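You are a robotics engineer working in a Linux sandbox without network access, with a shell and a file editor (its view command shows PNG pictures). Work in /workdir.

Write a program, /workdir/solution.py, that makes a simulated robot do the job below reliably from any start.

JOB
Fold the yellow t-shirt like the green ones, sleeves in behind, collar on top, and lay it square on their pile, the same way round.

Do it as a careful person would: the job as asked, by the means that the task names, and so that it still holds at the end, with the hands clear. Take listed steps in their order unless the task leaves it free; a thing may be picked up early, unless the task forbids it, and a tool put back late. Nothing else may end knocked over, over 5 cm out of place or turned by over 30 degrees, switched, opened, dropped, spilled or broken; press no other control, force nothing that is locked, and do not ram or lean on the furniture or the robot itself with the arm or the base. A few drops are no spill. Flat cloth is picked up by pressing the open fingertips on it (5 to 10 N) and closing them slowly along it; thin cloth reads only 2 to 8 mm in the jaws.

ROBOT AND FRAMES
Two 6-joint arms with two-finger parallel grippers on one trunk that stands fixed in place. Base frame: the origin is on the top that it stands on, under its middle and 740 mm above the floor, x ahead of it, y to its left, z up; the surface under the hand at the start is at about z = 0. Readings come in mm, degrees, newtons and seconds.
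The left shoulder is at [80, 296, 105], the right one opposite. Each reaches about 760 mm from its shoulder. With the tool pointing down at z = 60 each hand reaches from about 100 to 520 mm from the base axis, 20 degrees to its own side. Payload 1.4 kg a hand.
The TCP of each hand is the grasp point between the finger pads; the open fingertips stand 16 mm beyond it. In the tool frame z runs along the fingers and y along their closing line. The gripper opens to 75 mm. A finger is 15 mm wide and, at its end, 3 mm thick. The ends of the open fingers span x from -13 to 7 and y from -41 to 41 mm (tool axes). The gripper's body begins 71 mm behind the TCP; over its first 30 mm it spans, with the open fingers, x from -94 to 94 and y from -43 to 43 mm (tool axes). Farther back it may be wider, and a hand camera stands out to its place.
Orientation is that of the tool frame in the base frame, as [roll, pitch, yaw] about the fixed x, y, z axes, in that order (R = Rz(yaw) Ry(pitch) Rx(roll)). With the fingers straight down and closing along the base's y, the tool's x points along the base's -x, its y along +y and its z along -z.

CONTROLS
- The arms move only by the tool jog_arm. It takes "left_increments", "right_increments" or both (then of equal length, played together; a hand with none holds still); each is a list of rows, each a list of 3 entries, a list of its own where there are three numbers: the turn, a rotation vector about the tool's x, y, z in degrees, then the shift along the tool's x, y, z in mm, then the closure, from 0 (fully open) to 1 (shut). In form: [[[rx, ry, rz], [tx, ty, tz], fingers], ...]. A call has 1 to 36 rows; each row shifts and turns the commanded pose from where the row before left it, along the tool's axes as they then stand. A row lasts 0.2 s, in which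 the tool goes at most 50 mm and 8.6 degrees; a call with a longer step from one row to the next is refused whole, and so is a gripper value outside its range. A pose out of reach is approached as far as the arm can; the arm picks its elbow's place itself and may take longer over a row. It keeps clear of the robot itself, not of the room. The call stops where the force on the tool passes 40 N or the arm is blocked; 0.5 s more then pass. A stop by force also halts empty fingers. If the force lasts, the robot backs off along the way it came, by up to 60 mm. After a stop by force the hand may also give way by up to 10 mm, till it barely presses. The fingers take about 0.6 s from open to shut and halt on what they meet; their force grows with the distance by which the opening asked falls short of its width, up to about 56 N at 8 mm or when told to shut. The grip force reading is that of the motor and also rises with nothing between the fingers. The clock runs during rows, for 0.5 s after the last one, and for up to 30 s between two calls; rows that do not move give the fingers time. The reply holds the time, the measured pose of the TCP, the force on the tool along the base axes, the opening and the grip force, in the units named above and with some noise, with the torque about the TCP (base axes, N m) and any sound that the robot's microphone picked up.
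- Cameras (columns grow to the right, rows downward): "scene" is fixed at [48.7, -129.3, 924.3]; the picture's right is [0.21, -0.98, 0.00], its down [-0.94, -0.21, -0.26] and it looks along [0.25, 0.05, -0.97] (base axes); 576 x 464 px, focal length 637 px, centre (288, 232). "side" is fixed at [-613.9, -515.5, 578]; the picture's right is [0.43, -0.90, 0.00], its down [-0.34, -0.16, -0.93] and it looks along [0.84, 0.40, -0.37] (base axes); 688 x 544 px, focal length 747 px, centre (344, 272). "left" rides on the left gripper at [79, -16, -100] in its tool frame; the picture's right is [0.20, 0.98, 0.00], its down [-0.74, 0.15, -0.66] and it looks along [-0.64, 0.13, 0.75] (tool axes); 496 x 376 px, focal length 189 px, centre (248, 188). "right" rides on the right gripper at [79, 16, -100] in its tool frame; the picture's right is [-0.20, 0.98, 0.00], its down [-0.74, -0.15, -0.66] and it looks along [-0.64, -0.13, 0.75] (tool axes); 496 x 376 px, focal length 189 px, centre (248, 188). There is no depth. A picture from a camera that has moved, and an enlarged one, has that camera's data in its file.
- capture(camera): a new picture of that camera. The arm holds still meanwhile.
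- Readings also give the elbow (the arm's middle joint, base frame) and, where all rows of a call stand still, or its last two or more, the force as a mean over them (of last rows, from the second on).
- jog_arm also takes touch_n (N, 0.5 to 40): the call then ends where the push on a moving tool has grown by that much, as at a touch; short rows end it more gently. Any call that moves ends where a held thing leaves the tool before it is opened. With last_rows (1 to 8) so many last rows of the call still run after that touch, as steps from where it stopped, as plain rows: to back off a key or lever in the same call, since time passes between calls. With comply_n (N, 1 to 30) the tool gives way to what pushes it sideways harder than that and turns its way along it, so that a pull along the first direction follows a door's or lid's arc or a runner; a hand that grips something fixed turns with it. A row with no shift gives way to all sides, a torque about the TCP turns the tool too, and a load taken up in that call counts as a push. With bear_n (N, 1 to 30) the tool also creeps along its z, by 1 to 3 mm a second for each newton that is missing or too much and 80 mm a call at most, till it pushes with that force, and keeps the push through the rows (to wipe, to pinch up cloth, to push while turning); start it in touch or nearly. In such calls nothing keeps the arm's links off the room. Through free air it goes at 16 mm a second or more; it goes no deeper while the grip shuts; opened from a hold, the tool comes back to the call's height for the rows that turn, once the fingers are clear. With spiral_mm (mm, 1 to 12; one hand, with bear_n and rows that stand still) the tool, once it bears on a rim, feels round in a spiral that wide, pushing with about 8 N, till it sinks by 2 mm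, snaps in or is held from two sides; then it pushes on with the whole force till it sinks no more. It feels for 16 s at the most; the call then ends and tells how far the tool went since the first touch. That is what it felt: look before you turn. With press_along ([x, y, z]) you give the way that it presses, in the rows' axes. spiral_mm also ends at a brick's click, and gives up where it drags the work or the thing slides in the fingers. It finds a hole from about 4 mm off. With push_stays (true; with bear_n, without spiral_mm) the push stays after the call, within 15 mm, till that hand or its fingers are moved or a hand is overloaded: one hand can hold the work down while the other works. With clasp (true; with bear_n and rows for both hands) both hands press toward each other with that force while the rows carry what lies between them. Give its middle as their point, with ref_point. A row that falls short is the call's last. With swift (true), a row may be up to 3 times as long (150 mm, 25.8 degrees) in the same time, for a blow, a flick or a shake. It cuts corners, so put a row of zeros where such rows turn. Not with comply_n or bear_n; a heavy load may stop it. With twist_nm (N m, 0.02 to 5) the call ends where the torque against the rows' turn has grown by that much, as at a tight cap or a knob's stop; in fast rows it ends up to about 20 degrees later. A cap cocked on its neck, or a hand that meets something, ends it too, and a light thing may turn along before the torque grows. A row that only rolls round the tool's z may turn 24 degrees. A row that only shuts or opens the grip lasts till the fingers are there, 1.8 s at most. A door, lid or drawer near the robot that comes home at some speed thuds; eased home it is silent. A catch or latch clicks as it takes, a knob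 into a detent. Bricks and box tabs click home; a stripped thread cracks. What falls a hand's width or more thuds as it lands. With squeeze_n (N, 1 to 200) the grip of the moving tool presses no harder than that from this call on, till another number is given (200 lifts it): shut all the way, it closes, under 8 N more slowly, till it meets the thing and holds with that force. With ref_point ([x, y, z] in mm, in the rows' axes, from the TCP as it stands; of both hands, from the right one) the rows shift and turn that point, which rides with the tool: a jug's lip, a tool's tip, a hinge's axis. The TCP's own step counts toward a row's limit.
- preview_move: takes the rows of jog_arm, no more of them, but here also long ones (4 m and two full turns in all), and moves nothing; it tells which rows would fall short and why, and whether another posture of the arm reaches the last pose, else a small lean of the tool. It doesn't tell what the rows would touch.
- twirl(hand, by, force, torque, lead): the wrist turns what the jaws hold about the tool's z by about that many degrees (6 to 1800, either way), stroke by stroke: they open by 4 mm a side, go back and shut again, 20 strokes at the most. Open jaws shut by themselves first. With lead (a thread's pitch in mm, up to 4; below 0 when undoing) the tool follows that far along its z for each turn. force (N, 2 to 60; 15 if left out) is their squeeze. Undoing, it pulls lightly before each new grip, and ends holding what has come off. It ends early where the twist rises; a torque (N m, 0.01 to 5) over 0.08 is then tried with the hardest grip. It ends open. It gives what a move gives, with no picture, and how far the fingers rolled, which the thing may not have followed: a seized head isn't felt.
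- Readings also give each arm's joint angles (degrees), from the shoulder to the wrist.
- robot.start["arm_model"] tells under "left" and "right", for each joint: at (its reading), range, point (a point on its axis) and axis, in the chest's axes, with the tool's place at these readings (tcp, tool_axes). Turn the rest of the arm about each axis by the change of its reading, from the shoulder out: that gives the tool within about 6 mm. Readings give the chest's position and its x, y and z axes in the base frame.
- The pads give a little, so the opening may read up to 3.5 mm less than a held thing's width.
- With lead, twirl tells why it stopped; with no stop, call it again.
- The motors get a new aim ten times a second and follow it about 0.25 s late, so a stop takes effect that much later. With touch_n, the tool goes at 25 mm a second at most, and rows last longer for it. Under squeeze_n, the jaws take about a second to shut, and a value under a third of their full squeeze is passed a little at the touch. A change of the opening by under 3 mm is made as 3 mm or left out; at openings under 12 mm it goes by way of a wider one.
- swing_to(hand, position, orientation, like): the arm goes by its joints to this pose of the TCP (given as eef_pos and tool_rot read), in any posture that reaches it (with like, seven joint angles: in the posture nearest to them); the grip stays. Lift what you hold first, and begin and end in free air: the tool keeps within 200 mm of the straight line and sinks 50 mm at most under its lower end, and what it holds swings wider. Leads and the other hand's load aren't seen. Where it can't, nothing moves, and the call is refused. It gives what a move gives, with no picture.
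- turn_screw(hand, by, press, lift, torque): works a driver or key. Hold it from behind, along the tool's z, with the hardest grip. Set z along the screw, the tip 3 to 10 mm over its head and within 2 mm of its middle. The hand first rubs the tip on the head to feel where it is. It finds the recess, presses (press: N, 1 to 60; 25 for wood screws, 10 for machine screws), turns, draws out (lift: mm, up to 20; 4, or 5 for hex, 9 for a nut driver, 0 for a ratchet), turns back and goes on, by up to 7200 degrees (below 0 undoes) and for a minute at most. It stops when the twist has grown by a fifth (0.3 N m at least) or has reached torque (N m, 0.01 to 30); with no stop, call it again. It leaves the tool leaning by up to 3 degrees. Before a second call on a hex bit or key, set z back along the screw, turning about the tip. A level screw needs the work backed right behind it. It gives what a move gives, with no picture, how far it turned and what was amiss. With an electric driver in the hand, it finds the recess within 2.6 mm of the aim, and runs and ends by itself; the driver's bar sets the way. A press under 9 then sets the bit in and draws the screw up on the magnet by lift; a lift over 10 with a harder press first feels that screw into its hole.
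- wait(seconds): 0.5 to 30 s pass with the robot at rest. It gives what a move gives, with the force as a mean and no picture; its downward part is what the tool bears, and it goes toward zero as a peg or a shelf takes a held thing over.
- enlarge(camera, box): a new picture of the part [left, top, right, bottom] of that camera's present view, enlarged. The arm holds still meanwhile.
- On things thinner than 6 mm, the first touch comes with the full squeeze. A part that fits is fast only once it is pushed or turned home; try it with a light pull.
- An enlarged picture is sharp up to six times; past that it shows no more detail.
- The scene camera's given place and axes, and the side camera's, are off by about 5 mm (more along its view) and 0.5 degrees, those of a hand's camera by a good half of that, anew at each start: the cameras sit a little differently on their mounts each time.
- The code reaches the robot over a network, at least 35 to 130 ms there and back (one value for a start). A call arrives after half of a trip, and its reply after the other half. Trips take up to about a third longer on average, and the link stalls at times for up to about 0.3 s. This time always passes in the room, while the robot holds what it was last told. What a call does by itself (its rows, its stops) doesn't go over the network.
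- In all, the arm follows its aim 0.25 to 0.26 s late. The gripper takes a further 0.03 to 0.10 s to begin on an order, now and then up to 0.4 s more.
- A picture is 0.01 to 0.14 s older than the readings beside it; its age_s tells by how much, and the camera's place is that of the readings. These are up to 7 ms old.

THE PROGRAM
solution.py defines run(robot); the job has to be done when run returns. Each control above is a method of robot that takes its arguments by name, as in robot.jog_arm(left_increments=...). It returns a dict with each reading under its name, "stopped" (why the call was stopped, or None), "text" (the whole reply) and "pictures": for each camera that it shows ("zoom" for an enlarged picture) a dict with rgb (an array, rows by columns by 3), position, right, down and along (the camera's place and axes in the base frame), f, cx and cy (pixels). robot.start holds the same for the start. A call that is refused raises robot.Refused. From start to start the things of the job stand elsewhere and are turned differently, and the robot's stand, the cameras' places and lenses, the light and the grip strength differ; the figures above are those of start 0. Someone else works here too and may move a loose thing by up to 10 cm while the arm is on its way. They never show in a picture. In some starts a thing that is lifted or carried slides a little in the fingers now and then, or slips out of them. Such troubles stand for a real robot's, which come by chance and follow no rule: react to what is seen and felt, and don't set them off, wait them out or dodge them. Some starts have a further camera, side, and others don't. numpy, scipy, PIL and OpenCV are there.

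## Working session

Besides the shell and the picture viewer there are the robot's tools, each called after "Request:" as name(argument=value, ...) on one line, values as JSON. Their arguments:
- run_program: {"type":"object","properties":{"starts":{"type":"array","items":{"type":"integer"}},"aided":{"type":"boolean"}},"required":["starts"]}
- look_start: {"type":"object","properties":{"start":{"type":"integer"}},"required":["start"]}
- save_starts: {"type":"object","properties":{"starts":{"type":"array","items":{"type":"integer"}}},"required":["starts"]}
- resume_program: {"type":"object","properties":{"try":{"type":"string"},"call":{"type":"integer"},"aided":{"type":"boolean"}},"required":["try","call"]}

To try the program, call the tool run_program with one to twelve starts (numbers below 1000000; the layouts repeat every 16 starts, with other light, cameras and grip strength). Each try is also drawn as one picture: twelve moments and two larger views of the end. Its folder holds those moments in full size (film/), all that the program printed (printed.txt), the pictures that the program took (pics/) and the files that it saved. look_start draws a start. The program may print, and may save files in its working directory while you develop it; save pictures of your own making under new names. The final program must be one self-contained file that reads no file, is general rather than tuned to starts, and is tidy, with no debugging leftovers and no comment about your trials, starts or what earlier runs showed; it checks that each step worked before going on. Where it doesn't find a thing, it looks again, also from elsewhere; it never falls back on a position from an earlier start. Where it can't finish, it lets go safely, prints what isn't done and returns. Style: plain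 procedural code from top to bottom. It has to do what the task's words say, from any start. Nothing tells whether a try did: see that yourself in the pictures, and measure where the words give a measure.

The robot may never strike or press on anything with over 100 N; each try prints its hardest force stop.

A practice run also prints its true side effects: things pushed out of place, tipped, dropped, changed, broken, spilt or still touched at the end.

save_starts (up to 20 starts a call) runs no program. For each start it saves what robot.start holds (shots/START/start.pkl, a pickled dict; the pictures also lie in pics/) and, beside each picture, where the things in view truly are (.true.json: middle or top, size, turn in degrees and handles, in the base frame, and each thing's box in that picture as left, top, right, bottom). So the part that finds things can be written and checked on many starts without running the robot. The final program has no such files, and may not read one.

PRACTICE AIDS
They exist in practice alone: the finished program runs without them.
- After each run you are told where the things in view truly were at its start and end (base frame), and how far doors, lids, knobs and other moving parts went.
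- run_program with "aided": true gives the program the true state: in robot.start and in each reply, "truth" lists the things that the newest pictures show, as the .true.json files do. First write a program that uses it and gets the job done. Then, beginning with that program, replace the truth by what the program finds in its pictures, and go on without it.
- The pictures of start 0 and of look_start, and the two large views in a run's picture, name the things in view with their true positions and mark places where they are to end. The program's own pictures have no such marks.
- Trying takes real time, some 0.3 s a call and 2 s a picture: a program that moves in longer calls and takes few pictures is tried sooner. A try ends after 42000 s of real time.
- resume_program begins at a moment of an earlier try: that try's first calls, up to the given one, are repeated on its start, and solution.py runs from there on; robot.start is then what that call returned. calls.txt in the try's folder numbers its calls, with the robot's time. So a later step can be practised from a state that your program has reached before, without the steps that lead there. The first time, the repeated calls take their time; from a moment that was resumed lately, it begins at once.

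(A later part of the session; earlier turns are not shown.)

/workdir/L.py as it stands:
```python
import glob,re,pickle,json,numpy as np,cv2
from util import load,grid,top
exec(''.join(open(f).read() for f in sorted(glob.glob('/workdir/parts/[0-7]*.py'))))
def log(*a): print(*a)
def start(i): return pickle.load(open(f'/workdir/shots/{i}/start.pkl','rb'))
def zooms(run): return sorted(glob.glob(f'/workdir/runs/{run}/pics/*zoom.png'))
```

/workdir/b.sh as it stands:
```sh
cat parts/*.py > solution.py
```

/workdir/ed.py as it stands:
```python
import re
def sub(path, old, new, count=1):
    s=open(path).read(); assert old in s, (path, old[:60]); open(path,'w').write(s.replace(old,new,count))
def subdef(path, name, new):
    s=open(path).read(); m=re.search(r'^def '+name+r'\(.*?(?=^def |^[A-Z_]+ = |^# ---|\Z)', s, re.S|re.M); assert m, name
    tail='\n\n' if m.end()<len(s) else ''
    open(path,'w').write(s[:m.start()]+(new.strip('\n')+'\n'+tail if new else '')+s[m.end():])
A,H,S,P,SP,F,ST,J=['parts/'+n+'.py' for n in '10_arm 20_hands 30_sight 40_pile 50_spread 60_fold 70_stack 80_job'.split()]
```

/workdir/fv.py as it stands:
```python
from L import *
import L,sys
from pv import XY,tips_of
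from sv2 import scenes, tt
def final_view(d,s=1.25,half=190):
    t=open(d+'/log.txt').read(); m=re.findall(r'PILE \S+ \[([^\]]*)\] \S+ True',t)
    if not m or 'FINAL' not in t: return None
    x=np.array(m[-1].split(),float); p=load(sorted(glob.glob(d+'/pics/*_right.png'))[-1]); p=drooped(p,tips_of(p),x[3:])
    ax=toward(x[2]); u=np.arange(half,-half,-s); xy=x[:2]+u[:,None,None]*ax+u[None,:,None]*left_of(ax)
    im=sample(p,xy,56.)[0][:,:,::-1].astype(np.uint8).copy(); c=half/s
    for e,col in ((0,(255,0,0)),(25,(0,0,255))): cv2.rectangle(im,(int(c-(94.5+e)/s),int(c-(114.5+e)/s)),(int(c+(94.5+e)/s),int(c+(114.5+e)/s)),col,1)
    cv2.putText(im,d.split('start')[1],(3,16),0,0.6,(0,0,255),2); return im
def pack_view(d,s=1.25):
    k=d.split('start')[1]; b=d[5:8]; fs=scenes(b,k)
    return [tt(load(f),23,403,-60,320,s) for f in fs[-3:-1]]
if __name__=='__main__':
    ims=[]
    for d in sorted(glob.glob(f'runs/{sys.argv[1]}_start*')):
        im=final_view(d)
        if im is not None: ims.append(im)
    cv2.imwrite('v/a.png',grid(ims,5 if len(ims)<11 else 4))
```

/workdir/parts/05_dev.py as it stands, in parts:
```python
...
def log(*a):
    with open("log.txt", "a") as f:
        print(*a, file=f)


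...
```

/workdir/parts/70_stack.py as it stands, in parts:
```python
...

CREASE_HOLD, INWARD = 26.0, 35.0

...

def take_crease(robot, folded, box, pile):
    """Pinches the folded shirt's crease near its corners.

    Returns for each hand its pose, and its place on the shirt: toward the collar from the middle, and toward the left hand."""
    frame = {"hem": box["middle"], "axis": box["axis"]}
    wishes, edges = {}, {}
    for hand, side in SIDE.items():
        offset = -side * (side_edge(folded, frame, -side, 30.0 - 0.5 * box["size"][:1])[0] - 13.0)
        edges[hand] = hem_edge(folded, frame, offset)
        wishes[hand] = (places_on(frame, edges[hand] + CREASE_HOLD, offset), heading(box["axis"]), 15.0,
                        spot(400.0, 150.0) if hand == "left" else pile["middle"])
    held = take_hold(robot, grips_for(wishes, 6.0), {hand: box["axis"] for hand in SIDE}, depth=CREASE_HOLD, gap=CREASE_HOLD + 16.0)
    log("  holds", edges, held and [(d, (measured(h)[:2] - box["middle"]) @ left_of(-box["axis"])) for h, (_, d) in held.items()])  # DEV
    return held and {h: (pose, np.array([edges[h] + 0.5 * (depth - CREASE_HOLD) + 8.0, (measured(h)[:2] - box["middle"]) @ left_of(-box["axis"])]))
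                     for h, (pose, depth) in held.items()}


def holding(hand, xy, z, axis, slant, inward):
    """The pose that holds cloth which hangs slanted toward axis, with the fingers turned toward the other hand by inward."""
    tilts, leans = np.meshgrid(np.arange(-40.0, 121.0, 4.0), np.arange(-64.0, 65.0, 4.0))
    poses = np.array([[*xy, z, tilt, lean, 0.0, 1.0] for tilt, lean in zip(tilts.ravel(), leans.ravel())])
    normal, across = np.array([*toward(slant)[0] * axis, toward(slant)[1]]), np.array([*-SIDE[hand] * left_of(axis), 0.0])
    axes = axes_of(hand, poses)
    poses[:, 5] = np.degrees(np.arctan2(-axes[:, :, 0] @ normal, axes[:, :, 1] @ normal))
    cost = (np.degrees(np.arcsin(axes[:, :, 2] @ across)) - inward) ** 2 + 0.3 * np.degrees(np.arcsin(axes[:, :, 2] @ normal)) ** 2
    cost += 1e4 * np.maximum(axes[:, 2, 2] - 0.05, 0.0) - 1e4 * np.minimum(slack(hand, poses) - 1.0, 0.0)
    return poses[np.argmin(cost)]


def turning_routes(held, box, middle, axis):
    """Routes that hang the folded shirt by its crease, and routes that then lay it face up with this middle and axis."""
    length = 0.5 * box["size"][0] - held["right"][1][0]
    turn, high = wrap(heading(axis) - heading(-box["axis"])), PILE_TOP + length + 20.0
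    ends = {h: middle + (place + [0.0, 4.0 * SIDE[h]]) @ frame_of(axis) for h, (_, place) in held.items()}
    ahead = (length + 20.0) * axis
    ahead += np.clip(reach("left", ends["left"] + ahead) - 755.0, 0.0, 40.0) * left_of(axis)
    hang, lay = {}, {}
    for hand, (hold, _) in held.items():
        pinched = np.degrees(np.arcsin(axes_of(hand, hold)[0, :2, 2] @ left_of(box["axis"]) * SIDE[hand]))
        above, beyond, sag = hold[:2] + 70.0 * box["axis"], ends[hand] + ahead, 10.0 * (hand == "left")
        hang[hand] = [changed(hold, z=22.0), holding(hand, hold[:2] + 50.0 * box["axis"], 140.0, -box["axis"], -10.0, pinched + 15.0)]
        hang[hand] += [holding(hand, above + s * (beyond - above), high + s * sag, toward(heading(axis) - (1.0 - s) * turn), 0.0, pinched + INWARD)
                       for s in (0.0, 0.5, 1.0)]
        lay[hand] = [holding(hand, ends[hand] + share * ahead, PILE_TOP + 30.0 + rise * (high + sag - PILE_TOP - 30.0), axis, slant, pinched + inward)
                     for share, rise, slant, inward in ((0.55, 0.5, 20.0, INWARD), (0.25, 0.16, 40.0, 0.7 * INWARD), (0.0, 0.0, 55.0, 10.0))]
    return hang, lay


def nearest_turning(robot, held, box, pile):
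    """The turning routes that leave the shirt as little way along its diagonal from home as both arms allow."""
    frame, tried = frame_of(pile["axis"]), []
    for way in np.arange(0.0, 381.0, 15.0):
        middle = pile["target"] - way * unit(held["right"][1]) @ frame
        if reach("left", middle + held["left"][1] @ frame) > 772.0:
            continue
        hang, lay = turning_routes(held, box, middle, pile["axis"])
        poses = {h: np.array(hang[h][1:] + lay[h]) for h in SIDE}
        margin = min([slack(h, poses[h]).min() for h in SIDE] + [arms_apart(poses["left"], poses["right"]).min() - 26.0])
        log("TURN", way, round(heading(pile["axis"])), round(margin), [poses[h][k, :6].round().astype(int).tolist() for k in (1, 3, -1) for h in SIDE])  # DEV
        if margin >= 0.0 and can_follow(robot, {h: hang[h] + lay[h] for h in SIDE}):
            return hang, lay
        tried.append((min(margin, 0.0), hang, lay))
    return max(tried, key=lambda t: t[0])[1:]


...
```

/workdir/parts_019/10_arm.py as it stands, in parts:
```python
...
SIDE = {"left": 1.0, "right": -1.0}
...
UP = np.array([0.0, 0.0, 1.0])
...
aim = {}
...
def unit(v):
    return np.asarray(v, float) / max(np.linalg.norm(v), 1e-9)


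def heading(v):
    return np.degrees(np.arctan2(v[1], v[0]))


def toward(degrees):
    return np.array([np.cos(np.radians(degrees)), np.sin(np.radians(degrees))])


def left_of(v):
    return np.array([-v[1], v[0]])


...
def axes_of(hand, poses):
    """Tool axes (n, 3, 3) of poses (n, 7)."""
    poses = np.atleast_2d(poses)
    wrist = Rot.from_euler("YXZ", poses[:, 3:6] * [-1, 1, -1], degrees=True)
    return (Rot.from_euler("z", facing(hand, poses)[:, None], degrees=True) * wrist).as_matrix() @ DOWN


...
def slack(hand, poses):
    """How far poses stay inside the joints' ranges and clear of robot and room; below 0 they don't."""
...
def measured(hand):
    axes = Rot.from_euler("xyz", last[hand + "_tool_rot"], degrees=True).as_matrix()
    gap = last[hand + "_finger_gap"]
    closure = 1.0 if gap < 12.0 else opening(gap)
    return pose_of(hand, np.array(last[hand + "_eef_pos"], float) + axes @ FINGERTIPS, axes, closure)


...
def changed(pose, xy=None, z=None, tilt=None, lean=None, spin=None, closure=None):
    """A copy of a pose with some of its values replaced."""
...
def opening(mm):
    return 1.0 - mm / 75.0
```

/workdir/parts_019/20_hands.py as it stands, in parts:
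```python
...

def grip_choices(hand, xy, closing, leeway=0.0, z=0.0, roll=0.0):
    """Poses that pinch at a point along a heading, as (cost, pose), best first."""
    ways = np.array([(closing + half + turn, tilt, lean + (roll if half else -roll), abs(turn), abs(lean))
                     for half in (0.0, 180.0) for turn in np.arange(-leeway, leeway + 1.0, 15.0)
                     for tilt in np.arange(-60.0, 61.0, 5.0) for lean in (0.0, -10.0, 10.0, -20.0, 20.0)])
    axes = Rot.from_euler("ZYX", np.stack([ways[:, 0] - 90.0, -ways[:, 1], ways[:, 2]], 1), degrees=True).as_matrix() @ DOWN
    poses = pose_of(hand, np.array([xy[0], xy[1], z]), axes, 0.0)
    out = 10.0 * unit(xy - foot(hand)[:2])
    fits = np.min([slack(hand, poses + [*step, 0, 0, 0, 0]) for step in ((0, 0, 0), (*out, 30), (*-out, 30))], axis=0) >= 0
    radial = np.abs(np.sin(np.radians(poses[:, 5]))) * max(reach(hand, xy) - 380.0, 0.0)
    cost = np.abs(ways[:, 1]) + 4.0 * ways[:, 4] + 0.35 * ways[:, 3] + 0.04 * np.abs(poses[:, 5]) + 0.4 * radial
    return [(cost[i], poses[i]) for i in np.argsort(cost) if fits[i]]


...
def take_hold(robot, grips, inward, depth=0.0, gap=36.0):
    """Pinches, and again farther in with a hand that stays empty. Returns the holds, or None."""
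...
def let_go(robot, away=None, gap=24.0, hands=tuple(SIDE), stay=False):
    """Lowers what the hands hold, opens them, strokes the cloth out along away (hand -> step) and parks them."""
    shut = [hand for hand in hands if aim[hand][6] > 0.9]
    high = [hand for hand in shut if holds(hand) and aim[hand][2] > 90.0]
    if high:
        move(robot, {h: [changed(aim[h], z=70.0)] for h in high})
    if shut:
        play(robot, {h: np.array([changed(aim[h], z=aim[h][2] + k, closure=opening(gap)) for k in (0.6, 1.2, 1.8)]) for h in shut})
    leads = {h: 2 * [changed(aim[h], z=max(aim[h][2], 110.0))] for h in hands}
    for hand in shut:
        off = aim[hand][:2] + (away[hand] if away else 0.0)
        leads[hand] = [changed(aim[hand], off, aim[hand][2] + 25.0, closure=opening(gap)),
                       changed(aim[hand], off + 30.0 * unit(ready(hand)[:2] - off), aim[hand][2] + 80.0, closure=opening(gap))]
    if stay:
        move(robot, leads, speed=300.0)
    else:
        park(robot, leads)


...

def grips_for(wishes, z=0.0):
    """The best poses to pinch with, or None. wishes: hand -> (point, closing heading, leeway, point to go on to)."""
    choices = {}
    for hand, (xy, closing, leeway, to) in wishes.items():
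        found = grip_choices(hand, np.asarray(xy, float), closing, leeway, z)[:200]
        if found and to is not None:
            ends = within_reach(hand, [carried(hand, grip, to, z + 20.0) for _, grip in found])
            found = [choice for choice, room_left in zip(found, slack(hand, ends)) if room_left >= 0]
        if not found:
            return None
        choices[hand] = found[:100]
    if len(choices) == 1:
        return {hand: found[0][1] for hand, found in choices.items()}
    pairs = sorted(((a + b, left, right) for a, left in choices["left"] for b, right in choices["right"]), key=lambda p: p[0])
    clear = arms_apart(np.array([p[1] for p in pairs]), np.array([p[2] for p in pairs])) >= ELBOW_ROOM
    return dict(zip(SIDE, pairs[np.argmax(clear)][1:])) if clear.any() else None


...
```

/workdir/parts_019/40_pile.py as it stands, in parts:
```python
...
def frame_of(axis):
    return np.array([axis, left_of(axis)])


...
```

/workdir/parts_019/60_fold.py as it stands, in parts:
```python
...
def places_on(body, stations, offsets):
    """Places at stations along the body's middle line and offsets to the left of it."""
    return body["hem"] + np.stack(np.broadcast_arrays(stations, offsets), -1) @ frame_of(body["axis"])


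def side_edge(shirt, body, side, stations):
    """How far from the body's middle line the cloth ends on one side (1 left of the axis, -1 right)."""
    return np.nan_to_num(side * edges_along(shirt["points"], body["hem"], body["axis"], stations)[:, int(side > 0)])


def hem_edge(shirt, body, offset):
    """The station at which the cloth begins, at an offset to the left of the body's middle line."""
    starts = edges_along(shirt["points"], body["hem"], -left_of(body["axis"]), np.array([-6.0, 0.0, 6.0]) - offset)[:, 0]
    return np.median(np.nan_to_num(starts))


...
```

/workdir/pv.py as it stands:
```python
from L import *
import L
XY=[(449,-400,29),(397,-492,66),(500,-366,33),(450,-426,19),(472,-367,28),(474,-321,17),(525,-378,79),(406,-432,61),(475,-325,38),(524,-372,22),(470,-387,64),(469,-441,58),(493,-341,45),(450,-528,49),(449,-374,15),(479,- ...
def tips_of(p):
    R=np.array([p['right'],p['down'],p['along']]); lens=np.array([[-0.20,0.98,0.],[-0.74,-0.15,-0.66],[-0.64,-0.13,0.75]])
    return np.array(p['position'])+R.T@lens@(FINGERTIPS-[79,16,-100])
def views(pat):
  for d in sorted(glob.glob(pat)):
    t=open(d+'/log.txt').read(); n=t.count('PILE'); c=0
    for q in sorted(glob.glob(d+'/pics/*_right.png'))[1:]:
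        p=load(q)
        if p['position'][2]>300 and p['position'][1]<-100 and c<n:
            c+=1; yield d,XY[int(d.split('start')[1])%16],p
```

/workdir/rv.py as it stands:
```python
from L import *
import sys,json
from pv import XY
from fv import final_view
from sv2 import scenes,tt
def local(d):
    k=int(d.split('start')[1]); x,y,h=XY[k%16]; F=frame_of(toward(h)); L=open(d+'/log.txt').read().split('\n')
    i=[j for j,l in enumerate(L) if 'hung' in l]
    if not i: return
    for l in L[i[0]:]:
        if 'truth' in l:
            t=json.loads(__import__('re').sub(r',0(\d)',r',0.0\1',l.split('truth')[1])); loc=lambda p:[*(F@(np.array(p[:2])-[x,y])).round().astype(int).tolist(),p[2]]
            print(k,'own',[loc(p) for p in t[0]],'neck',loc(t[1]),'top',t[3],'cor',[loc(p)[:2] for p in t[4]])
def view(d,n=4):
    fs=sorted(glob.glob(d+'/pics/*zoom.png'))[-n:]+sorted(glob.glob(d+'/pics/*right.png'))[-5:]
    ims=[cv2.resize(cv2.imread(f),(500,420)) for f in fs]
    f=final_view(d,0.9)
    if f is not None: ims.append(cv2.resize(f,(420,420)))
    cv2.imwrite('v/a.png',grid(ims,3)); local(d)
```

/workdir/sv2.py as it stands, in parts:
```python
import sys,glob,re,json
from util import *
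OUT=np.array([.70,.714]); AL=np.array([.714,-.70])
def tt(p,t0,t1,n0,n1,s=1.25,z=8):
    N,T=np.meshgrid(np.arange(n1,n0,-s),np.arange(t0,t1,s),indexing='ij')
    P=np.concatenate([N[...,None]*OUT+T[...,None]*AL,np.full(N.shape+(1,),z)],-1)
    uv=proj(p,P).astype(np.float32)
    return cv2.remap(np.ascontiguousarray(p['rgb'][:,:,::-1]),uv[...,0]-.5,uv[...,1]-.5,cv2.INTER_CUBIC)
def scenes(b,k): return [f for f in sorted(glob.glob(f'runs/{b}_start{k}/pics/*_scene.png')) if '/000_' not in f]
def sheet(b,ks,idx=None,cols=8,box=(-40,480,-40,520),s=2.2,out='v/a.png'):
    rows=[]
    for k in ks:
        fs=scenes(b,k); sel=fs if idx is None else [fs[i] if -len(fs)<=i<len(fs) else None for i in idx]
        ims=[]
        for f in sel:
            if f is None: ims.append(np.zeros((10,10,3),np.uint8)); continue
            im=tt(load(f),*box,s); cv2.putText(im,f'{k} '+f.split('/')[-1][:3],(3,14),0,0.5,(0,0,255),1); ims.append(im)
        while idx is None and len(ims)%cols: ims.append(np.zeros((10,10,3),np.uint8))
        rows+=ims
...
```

View /workdir/runs/022_start32/film.png

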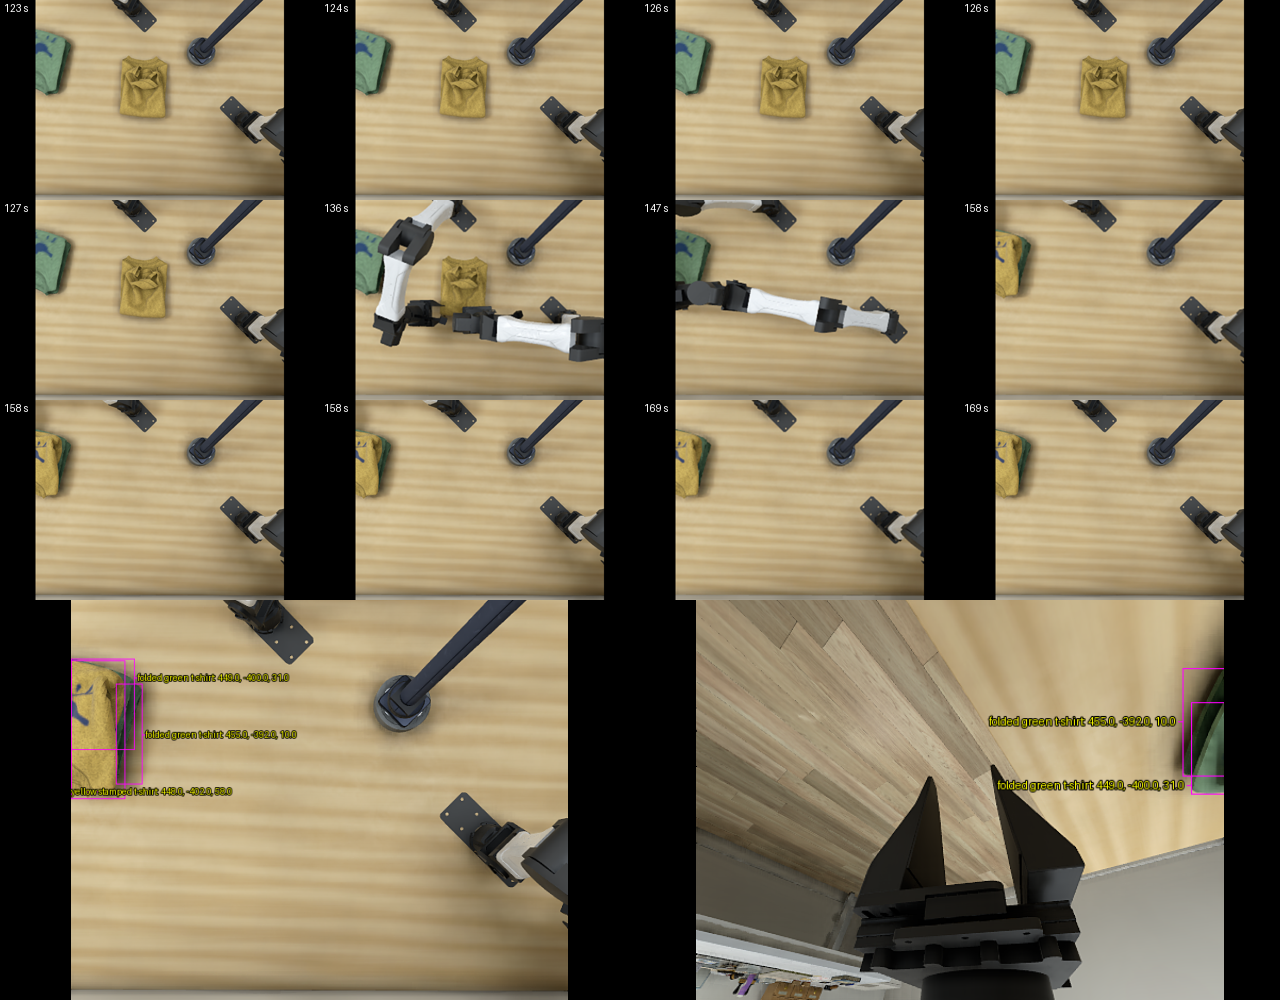

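```bash
cd /workdir && python - <<'E'
from ed import *
subdef(ST,'take_crease','''def take_crease(robot, folded, box, pile):
    """Pinches the folded shirt at the corners of its crease: the left hand takes the side's edge, the right hand the crease.

    Returns for each hand its pose, and its place on the shirt: toward the collar from the middle, and toward the left hand."""
    axis, across = box["axis"], left_of(box["axis"])
    frame = {"hem": box["middle"], "axis": axis}
    left_edge, right_edge = (side * side_edge(folded, frame, side, 30.0 - 0.5 * box["size"][:1])[0] for side in (-1.0, 1.0))
    left_start, right_start = hem_edge(folded, frame, left_edge + 25.0), hem_edge(folded, frame, right_edge - 13.0)
    wishes = {"left": (places_on(frame, left_start + 17.0, left_edge + CREASE_HOLD), heading(across), 15.0, None),
              "right": (places_on(frame, right_start + CREASE_HOLD, right_edge - 13.0), heading(axis), 15.0, pile["middle"])}
    grips = grips_for(wishes, 6.0, spins={"left": (-113.0, -45.0)})
    held = take_hold(robot, grips, {"left": across, "right": axis}, depth=CREASE_HOLD, gap=CREASE_HOLD + 16.0)
    if held is None:
        return None
    places = {h: (measured(h)[:2] - box["middle"]) @ frame_of(axis).T * [1.0, -1.0] for h in SIDE}
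    log("  holds", left_edge, right_edge, left_start, right_start, places, [d for _, d in held.values()])  # DEV
    places["right"][0] = right_start + 0.5 * (held["right"][1] - CREASE_HOLD) + 6.0
    places["left"][0] = left_start + 12.0
    return {h: (held[h][0], places[h]) for h in SIDE}
''')
subdef(ST,'holding','''def holding(hand, xy, z, axis, slant, inward):
    """The pose that holds cloth which hangs slanted toward axis, with the fingers turned toward the other hand by inward."""
    tilts, leans = np.meshgrid(np.arange(-40.0, 121.0, 4.0), np.arange(-64.0, 65.0, 4.0))
    poses = np.array([[*xy, z, tilt, lean, 0.0, 1.0] for tilt, lean in zip(tilts.ravel(), leans.ravel())])
    normal, down = np.array([*toward(slant)[0] * axis, toward(slant)[1]]), np.array([*toward(slant)[1] * axis, -toward(slant)[0]])
    wish = toward(inward)[0] * down + toward(inward)[1] * np.array([*-SIDE[hand] * left_of(axis), 0.0]) - 0.25 * abs(toward(slant)[1]) * UP
    axes = axes_of(hand, poses)
    poses[:, 5] = np.degrees(np.arctan2(-axes[:, :, 0] @ normal, axes[:, :, 1] @ normal))
    off = axes[:, :, 2] - unit(wish)
    cost = (off ** 2).sum(1) - 0.7 * (off @ normal) ** 2 - 3.0 * np.minimum(slack(hand, poses) - 1.0, 0.0)
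    return poses[np.argmin(cost)]
''')
sub(ST,'''        pinched = np.degrees(np.arcsin(axes_of(hand, hold)[0, :2, 2] @ left_of(box["axis"]) * SIDE[hand]))
''','''        pinched = np.degrees(np.arcsin(axes_of(hand, hold)[0, :2, 2] @ left_of(box["axis"]) * SIDE[hand]))
        inward = 90.0 + INWARD[hand] * np.array([-1.0, 1.0, 1.0, 0.5, 0.0]) if hand == "left" else pinched + INWARD[hand] * np.array([0.4, 1.0, 1.0, 0.7, 0.3])
''')
sub(ST,'''-box["axis"], -10.0, pinched + 15.0)]''','''-box["axis"], -40.0 if hand == "left" else -10.0, inward[0])]''')
sub(ST,'''0.0, pinched + INWARD)''','''0.0, inward[1])''')
sub(ST,'''axis, slant, pinched + inward)
                     for share, rise, slant, inward in ((0.55, 0.5, 20.0, INWARD), (0.25, 0.16, 40.0, 0.7 * INWARD), (0.0, 0.0, 55.0, 10.0))]''','''axis, slant, turned)
                     for (share, rise, slant), turned in zip(((0.55, 0.5, 20.0), (0.25, 0.16, 45.0), (0.0, 0.0, 75.0 if hand == "left" else 55.0)), inward[2:])]''')
sub(ST,'CREASE_HOLD, INWARD = 26.0, 35.0','CREASE_HOLD, INWARD = 24.0, {"left": 10.0, "right": 35.0}')
sub(H,'def grips_for(wishes, z=0.0):','def grips_for(wishes, z=0.0, spins=None):')
sub(H,'''        found = grip_choices(hand, np.asarray(xy, float), closing, leeway, z)[:200]
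''','''        least, most = (spins or {}).get(hand, (-180.0, 180.0))
        found = [choice for choice in grip_choices(hand, np.asarray(xy, float), closing, leeway, z) if least <= choice[1][5] <= most][:200]
''')
sub(H,'''def grip_choices(hand, xy, closing, leeway=0.0, z=0.0, roll=0.0):''','''def grip_choices(hand, xy, closing, leeway, z):''')
sub(H,'''lean + (roll if half else -roll), abs(turn)''','''lean, abs(turn)''')
sub(H,'''        leads[hand] = [changed(aim[hand], off, aim[hand][2] + 25.0, closure=opening(gap)),''','''        leads[hand] = [changed(aim[hand], off, aim[hand][2] + (25.0 if aim[hand][3] < 60.0 else 6.0), closure=opening(gap)),''')
sub(ST,'''log("TURN", way, round(heading(pile["axis"])), round(margin), [poses[h][k, :6].round().astype(int).tolist() for k in (1, 3, -1) for h in SIDE])''','''log("TURN", way, round(heading(pile["axis"])), round(margin), *[str(poses[h][:, 3:6].round().astype(int).tolist()).replace(", ", ",") for h in SIDE])''')
E
sh b.sh; sed -i 's/l\[:190\]/l[:250]/' t.py; python t.py 'REACH,ARMS,NO GRIP,UNFIN,TURN,BAD,holds,pinch' 0 2>&1 | tail -8;  python t.py 'REACH,ARMS,NO GRIP,UNFIN,TURN,BAD' 1 5 6 2>&1 | tail -30
```

```text
  pinch 20.2 l [381,70,3,0,0,-9] e[0,0,21] gap 2
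  pinch 40.2 l [315,247,3,0,0,29] e[0,0,16] gap 2 r [513,60,3,40,-3,3] e[0,0,29] gap 2
  pinch 58.4 l [338,249,3,3,4,-54] e[0,0,16] gap 2 r [109,48,3,0,0,9] e[0,0,20] gap 2
  pinch 73.4 l [523,53,3,28,22,-36] e[0,0,27] gap 2 r [322,-200,3,0,0,-22] e[0,0,17] gap 2
  pinch 88.8 l [393,188,3,31,-26,36] e[0,0,20] gap 2 r [470,96,3,40,0,1] e[0,0,29] gap 2
  pinch 109.4 l [253,66,3,1,-15,-95] e[0,0,17] gap 2 r [338,-49,3,-6,19,72] e[0,0,22] gap 2
  holds -83.52542631366529 86.24053532983618 -113.08933636951726 -110.52508928876516 {'left': array([-96.88292552,  68.60603618]), 'right': array([-76.79518377, -73.01558149])} [np.float64(24.0), np.float64(24.0)]
TURN 0.0 29 1 [[72,8,-42],[100,16,3],[100,0,0],[100,-12,-2],[96,-4,20],[84,0,45],[76,8,73]] [[4,28,94],[48,44,126],[48,52,110],[72,64,148],[44,60,75],[20,52,39],[12,52,26]]
The t-shirt lies folded on the pile.
== 1 T 136.4 cpu 8.4
TURN 120.0 66 -54 [[72,8,-43],[100,20,3],[100,24,4],[104,36,8],[96,40,24],[80,24,41],[88,-4,81]] [[4,28,95],[48,44,127],[52,52,105],[56,56,51],[28,48,24],[4,12,6],[0,20,-4]]
TURN 135.0 66 -62 [[72,8,-43],[100,20,3],[100,24,4],[104,36,8],[96,40,24],[84,32,42],[84,8,78]] [[4,28,95],[48,44,127],[52,52,107],[56,56,57],[24,44,24],[4,20,7],[0,28,-3]]
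TURN 150.0 66 -66 [[72,8,-43],[100,20,3],[100,24,4],[100,32,6],[96,40,24],[80,36,39],[84,16,75]] [[4,28,95],[48,44,127],[52,52,108],[56,56,64],[24,44,26],[4,24,8],[0,32,-2]]
TURN 165.0 66 -65 [[72,8,-43],[100,20,3],[100,24,4],[100,32,5],[96,40,24],[80,40,38],[84,24,74]] [[4,28,95],[48,44,127],[44,48,97],[60,60,84],[24,44,28],[4,28,9],[0,36,0]]
TURN 180.0 66 -70 [[72,8,-43],[100,20,3],[100,24,4],[100,32,5],[96,36,24],[80,40,38],[80,28,71]] [[4,28,95],[48,44,127],[44,48,98],[60,60,91],[24,44,30],[4,32,10],[-4,20,-3]]
TURN 195.0 66 -74 [[72,8,-43],[100,20,3],[100,24,4],[100,32,5],[96,36,24],[80,40,38],[76,32,68]] [[4,28,95],[48,44,127],[44,48,100],[60,60,97],[36,56,43],[4,32,12],[-4,28,-2]]
TURN 210.0 66 -57 [[72,8,-43],[100,20,3],[100,24,4],[100,32,5],[96,36,24],[80,40,38],[84,40,71]] [[4,28,95],[48,44,127],[44,48,101],[52,56,84],[36,56,46],[4,36,13],[-4,32,0]]
TURN 225.0 66 -53 [[72,8,-43],[100,20,3],[100,24,4],[100,32,5],[96,36,24],[80,40,38],[84,44,71]] [[4,28,95],[48,44,127],[48,52,111],[52,56,88],[36,56,49],[4,36,15],[-4,32,1]]
TURN 240.0 66 -67 [[72,8,-43],[100,20,3],[100,24,4],[100,28,5],[96,36,24],[80,40,38],[72,44,62]] [[4,28,95],[48,44,127],[48,52,112],[52,56,92],[36,56,51],[4,36,17],[-4,36,2]]
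TURN 255.0 66 -63 [[72,8,-43],[100,20,3],[100,24,4],[100,28,5],[96,36,24],[80,40,38],[72,48,61]] [[4,28,95],[48,44,127],[48,52,113],[52,56,96],[36,56,54],[4,36,18],[-4,36,4]]
TURN 270.0 66 -51 [[72,8,-43],[100,20,3],[100,24,4],[100,28,5],[96,36,24],[80,40,38],[72,48,61]] [[4,28,95],[48,44,127],[48,52,114],[52,56,100],[36,56,57],[4,36,20],[-4,40,5]]
TURN 285.0 66 -40 [[72,8,-43],[100,20,3],[100,20,4],[100,28,5],[96,36,24],[80,40,38],[72,48,61]] [[4,28,95],[48,44,127],[48,52,115],[52,56,103],[36,56,60],[4,40,22],[-4,40,7]]
TURN 300.0 66 -31 [[72,8,-43],[100,20,3],[100,20,4],[100,28,5],[96,36,24],[80,40,38],[72,48,61]] [[4,28,95],[48,44,127],[48,52,116],[56,60,117],[36,56,62],[4,40,23],[-4,40,8]]
TURN 315.0 66 -23 [[72,8,-43],[100,20,3],[100,20,4],[100,24,4],[96,36,24],[80,40,38],[72,48,61]] [[4,28,95],[48,44,127],[48,52,117],[56,60,119],[28,52,58],[4,40,25],[-4,40,10]]
TURN 330.0 66 -12 [[72,8,-43],[100,20,3],[100,20,4],[100,24,4],[96,32,24],[80,40,38],[68,44,59]] [[4,28,95],[48,44,127],[48,52,118],[52,56,110],[28,52,60],[12,52,33],[0,48,14]]
TURN 345.0 66 -3 [[72,8,-43],[100,20,3],[100,20,3],[100,24,4],[96,32,23],[84,40,41],[68,44,59]] [[4,28,95],[48,44,127],[44,48,111],[52,56,113],[28,52,62],[12,52,34],[0,48,16]]
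TURN 360.0 66 1 [[72,8,-43],[100,20,3],[100,20,3],[100,24,4],[96,32,23],[84,40,41],[68,44,59]] [[4,28,95],[48,44,127],[44,48,112],[52,56,114],[28,52,64],[12,52,36],[0,48,17]]
The t-shirt lies folded on the pile.
== 5 T 129.6 cpu 5.5
TURN 0.0 17 1 [[72,8,-43],[100,20,3],[100,-8,-2],[104,-24,-7],[96,-24,18],[84,-20,47],[76,-8,77]] [[16,48,107],[64,52,146],[60,60,138],[60,52,130],[52,64,105],[28,60,60],[16,60,42]]
The t-shirt lies folded on the pile.
== 6 T 137.2 cpu 5.4
TURN 90.0 79 1 [[72,8,-43],[100,16,3],[100,24,4],[104,36,9],[96,40,24],[84,28,43],[88,0,81]] [[4,28,94],[48,44,125],[52,56,108],[80,60,31],[64,64,47],[48,60,38],[24,32,20]]
```

```bash
cd /workdir && cat parts/*.py x_res.py > solution.py
```

```text
(no output)
```

Request:
resume_program(try="019_start32", call=74, aided=true)

```text
start 32: the program ran to its end; ended at 170 s after 38 calls; force stops 0; side effects: none; picture: runs/023_start32/film.png
truly, at the start (base frame, mm): yellow stamped t-shirt middle [228.0, -173.0, 30.0], its own corners (two of the hem, then the upper outer ends) [[195.0, -189.0, 2.0], [161.0, -141.0, 2.0], [174.0, -181.0, 23.0], [252.0, -148.0, 2.0]], the middle of its top edge [207.0, -104.0, 2.0], 21% lying open; folded green t-shirt middle [449.0, -400.0, 31.0], turned -61.0 degrees; folded green t-shirt middle [455.0, -392.0, 10.0], turned -63.0 degrees
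truly, at the end (base frame, mm): yellow stamped t-shirt middle [463.0, -407.0, 54.0], its own corners (two of the hem, then the upper outer ends) [[530.0, -334.0, 52.0], [490.0, -409.0, 47.0], [514.0, -449.0, 48.0], [464.0, -311.0, 49.0]], the middle of its top edge [555.0, -350.0, 32.0], 30% lying open; folded green t-shirt middle [441.0, -395.0, 31.0], turned -67.0 degrees; folded green t-shirt middle [448.0, -388.0, 10.0], turned -67.0 degrees
```

```bash
cd /workdir && grep -v truth runs/023_start32/log.txt | cut -c1-260 && python - <<E
from rv import *
view('runs/023_start32',3)
E
```

```text
   green [449.0, -400.0, 31.0] -61.0
PILE 129.9 [ 453.4 -408.4   29.9   -3.1    0.3   13.2] 2.7 True
  corner [9. 4.]
  hover 136.2 l [257,74,30,-2,-14,-90] e[-3,8,4] gap 40.9 r [358,-40,36,-1,21,88] e[-9,2,10] gap 39.4
  edge left 6.5 [264.  64.  12.]
  edge right 11.5 [366. -38.  13.]
  edge right 4.5 [374. -34.  13.]
  pinch 141.6 l [269,53,10,1,-16,-91] e[-2,2,16] gap 3.1 r [366,-38,9,3,23,90] e[6,16,18] gap 1.9
  holds -86.8453857866181 83.4025368828969 -109.57592197204701 -104.74592728502415 {'left': array([-90.86094672,  66.00812035]), 'right': array([-103.55347935,  -66.45888876])} [np.float64(26.5), np.float64(24.5)]
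TURN 0.0 30 1 [[72,4,-41],[100,12,2],[100,0,0],[100,-8,-2],[96,-4,20],[84,0,45],[76,8,73]] [[4,28,95],[44,44,123],[44,52,107],[72,64,148],[44,60,75],[20,52,39],[12,52,26]]
  preview []
  hung 148.9 l [536,-271,287,100,-7,-1] e[-2,4,9] gap 2.8 r [605,-391,270,70,63,145] e[-2,5,2] gap 1.9
  turned 151.7 l [387,-358,109,85,-1,42] e[-3,2,6] gap 2.8 r [466,-479,95,22,54,44] e[7,3,-7] gap 1.9
  laid 153.7 l [343,-388,79,80,7,71] e[0,2,9] gap 2.8 r [406,-511,62,13,54,29] e[4,3,-8] gap 1.9
   green [441.0, -395.0, 31.0] -67.0
  tow [4. 3.] [ 405. -512.   62.]
BOX 166.7 [ 464. -417.] 29 [220. 198.] 0.91 12
FINAL [  5. -12.] -1 [220. 198.]
FAULT None
32 own [[135, 39, 81], [91, -25, 82], [118, -69, 131], [147, 82, 151]] neck [158, 37, 58] top 292 cor [[95, -79], [196, -84], [198, 118], [105, 72]]
32 own [[140, 16, 32], [44, -34, 46], [63, -76, 50], [98, 67, 44]] neck [164, -1, 16] top 109 cor [[-27, -90], [146, -127], [154, 85], [-35, 75]]
32 own [[106, 21, 53], [41, -32, 47], [46, -77, 47], [57, 70, 49]] neck [121, -5, 34] top 84 cor [[-94, -90], [93, -139], [112, 90], [-91, 71]]
32 own [[103, 18, 52], [31, -28, 47], [33, -74, 48], [56, 71, 49]] neck [117, -8, 32] top 82 cor [[-95, -89], [91, -133], [112, 87], [-92, 75]]
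32 own [[103, 18, 52], [31, -28, 47], [33, -74, 48], [56, 71, 49]] neck [117, -8, 32] top 81 cor [[-95, -82], [91, -133], [112, 87], [-92, 77]]
32 own [[103, 18, 52], [31, -28, 47], [33, -74, 48], [56, 71, 49]] neck [117, -8, 32] top 81 cor [[-95, -82], [91, -133], [112, 87], [-92, 77]]
```

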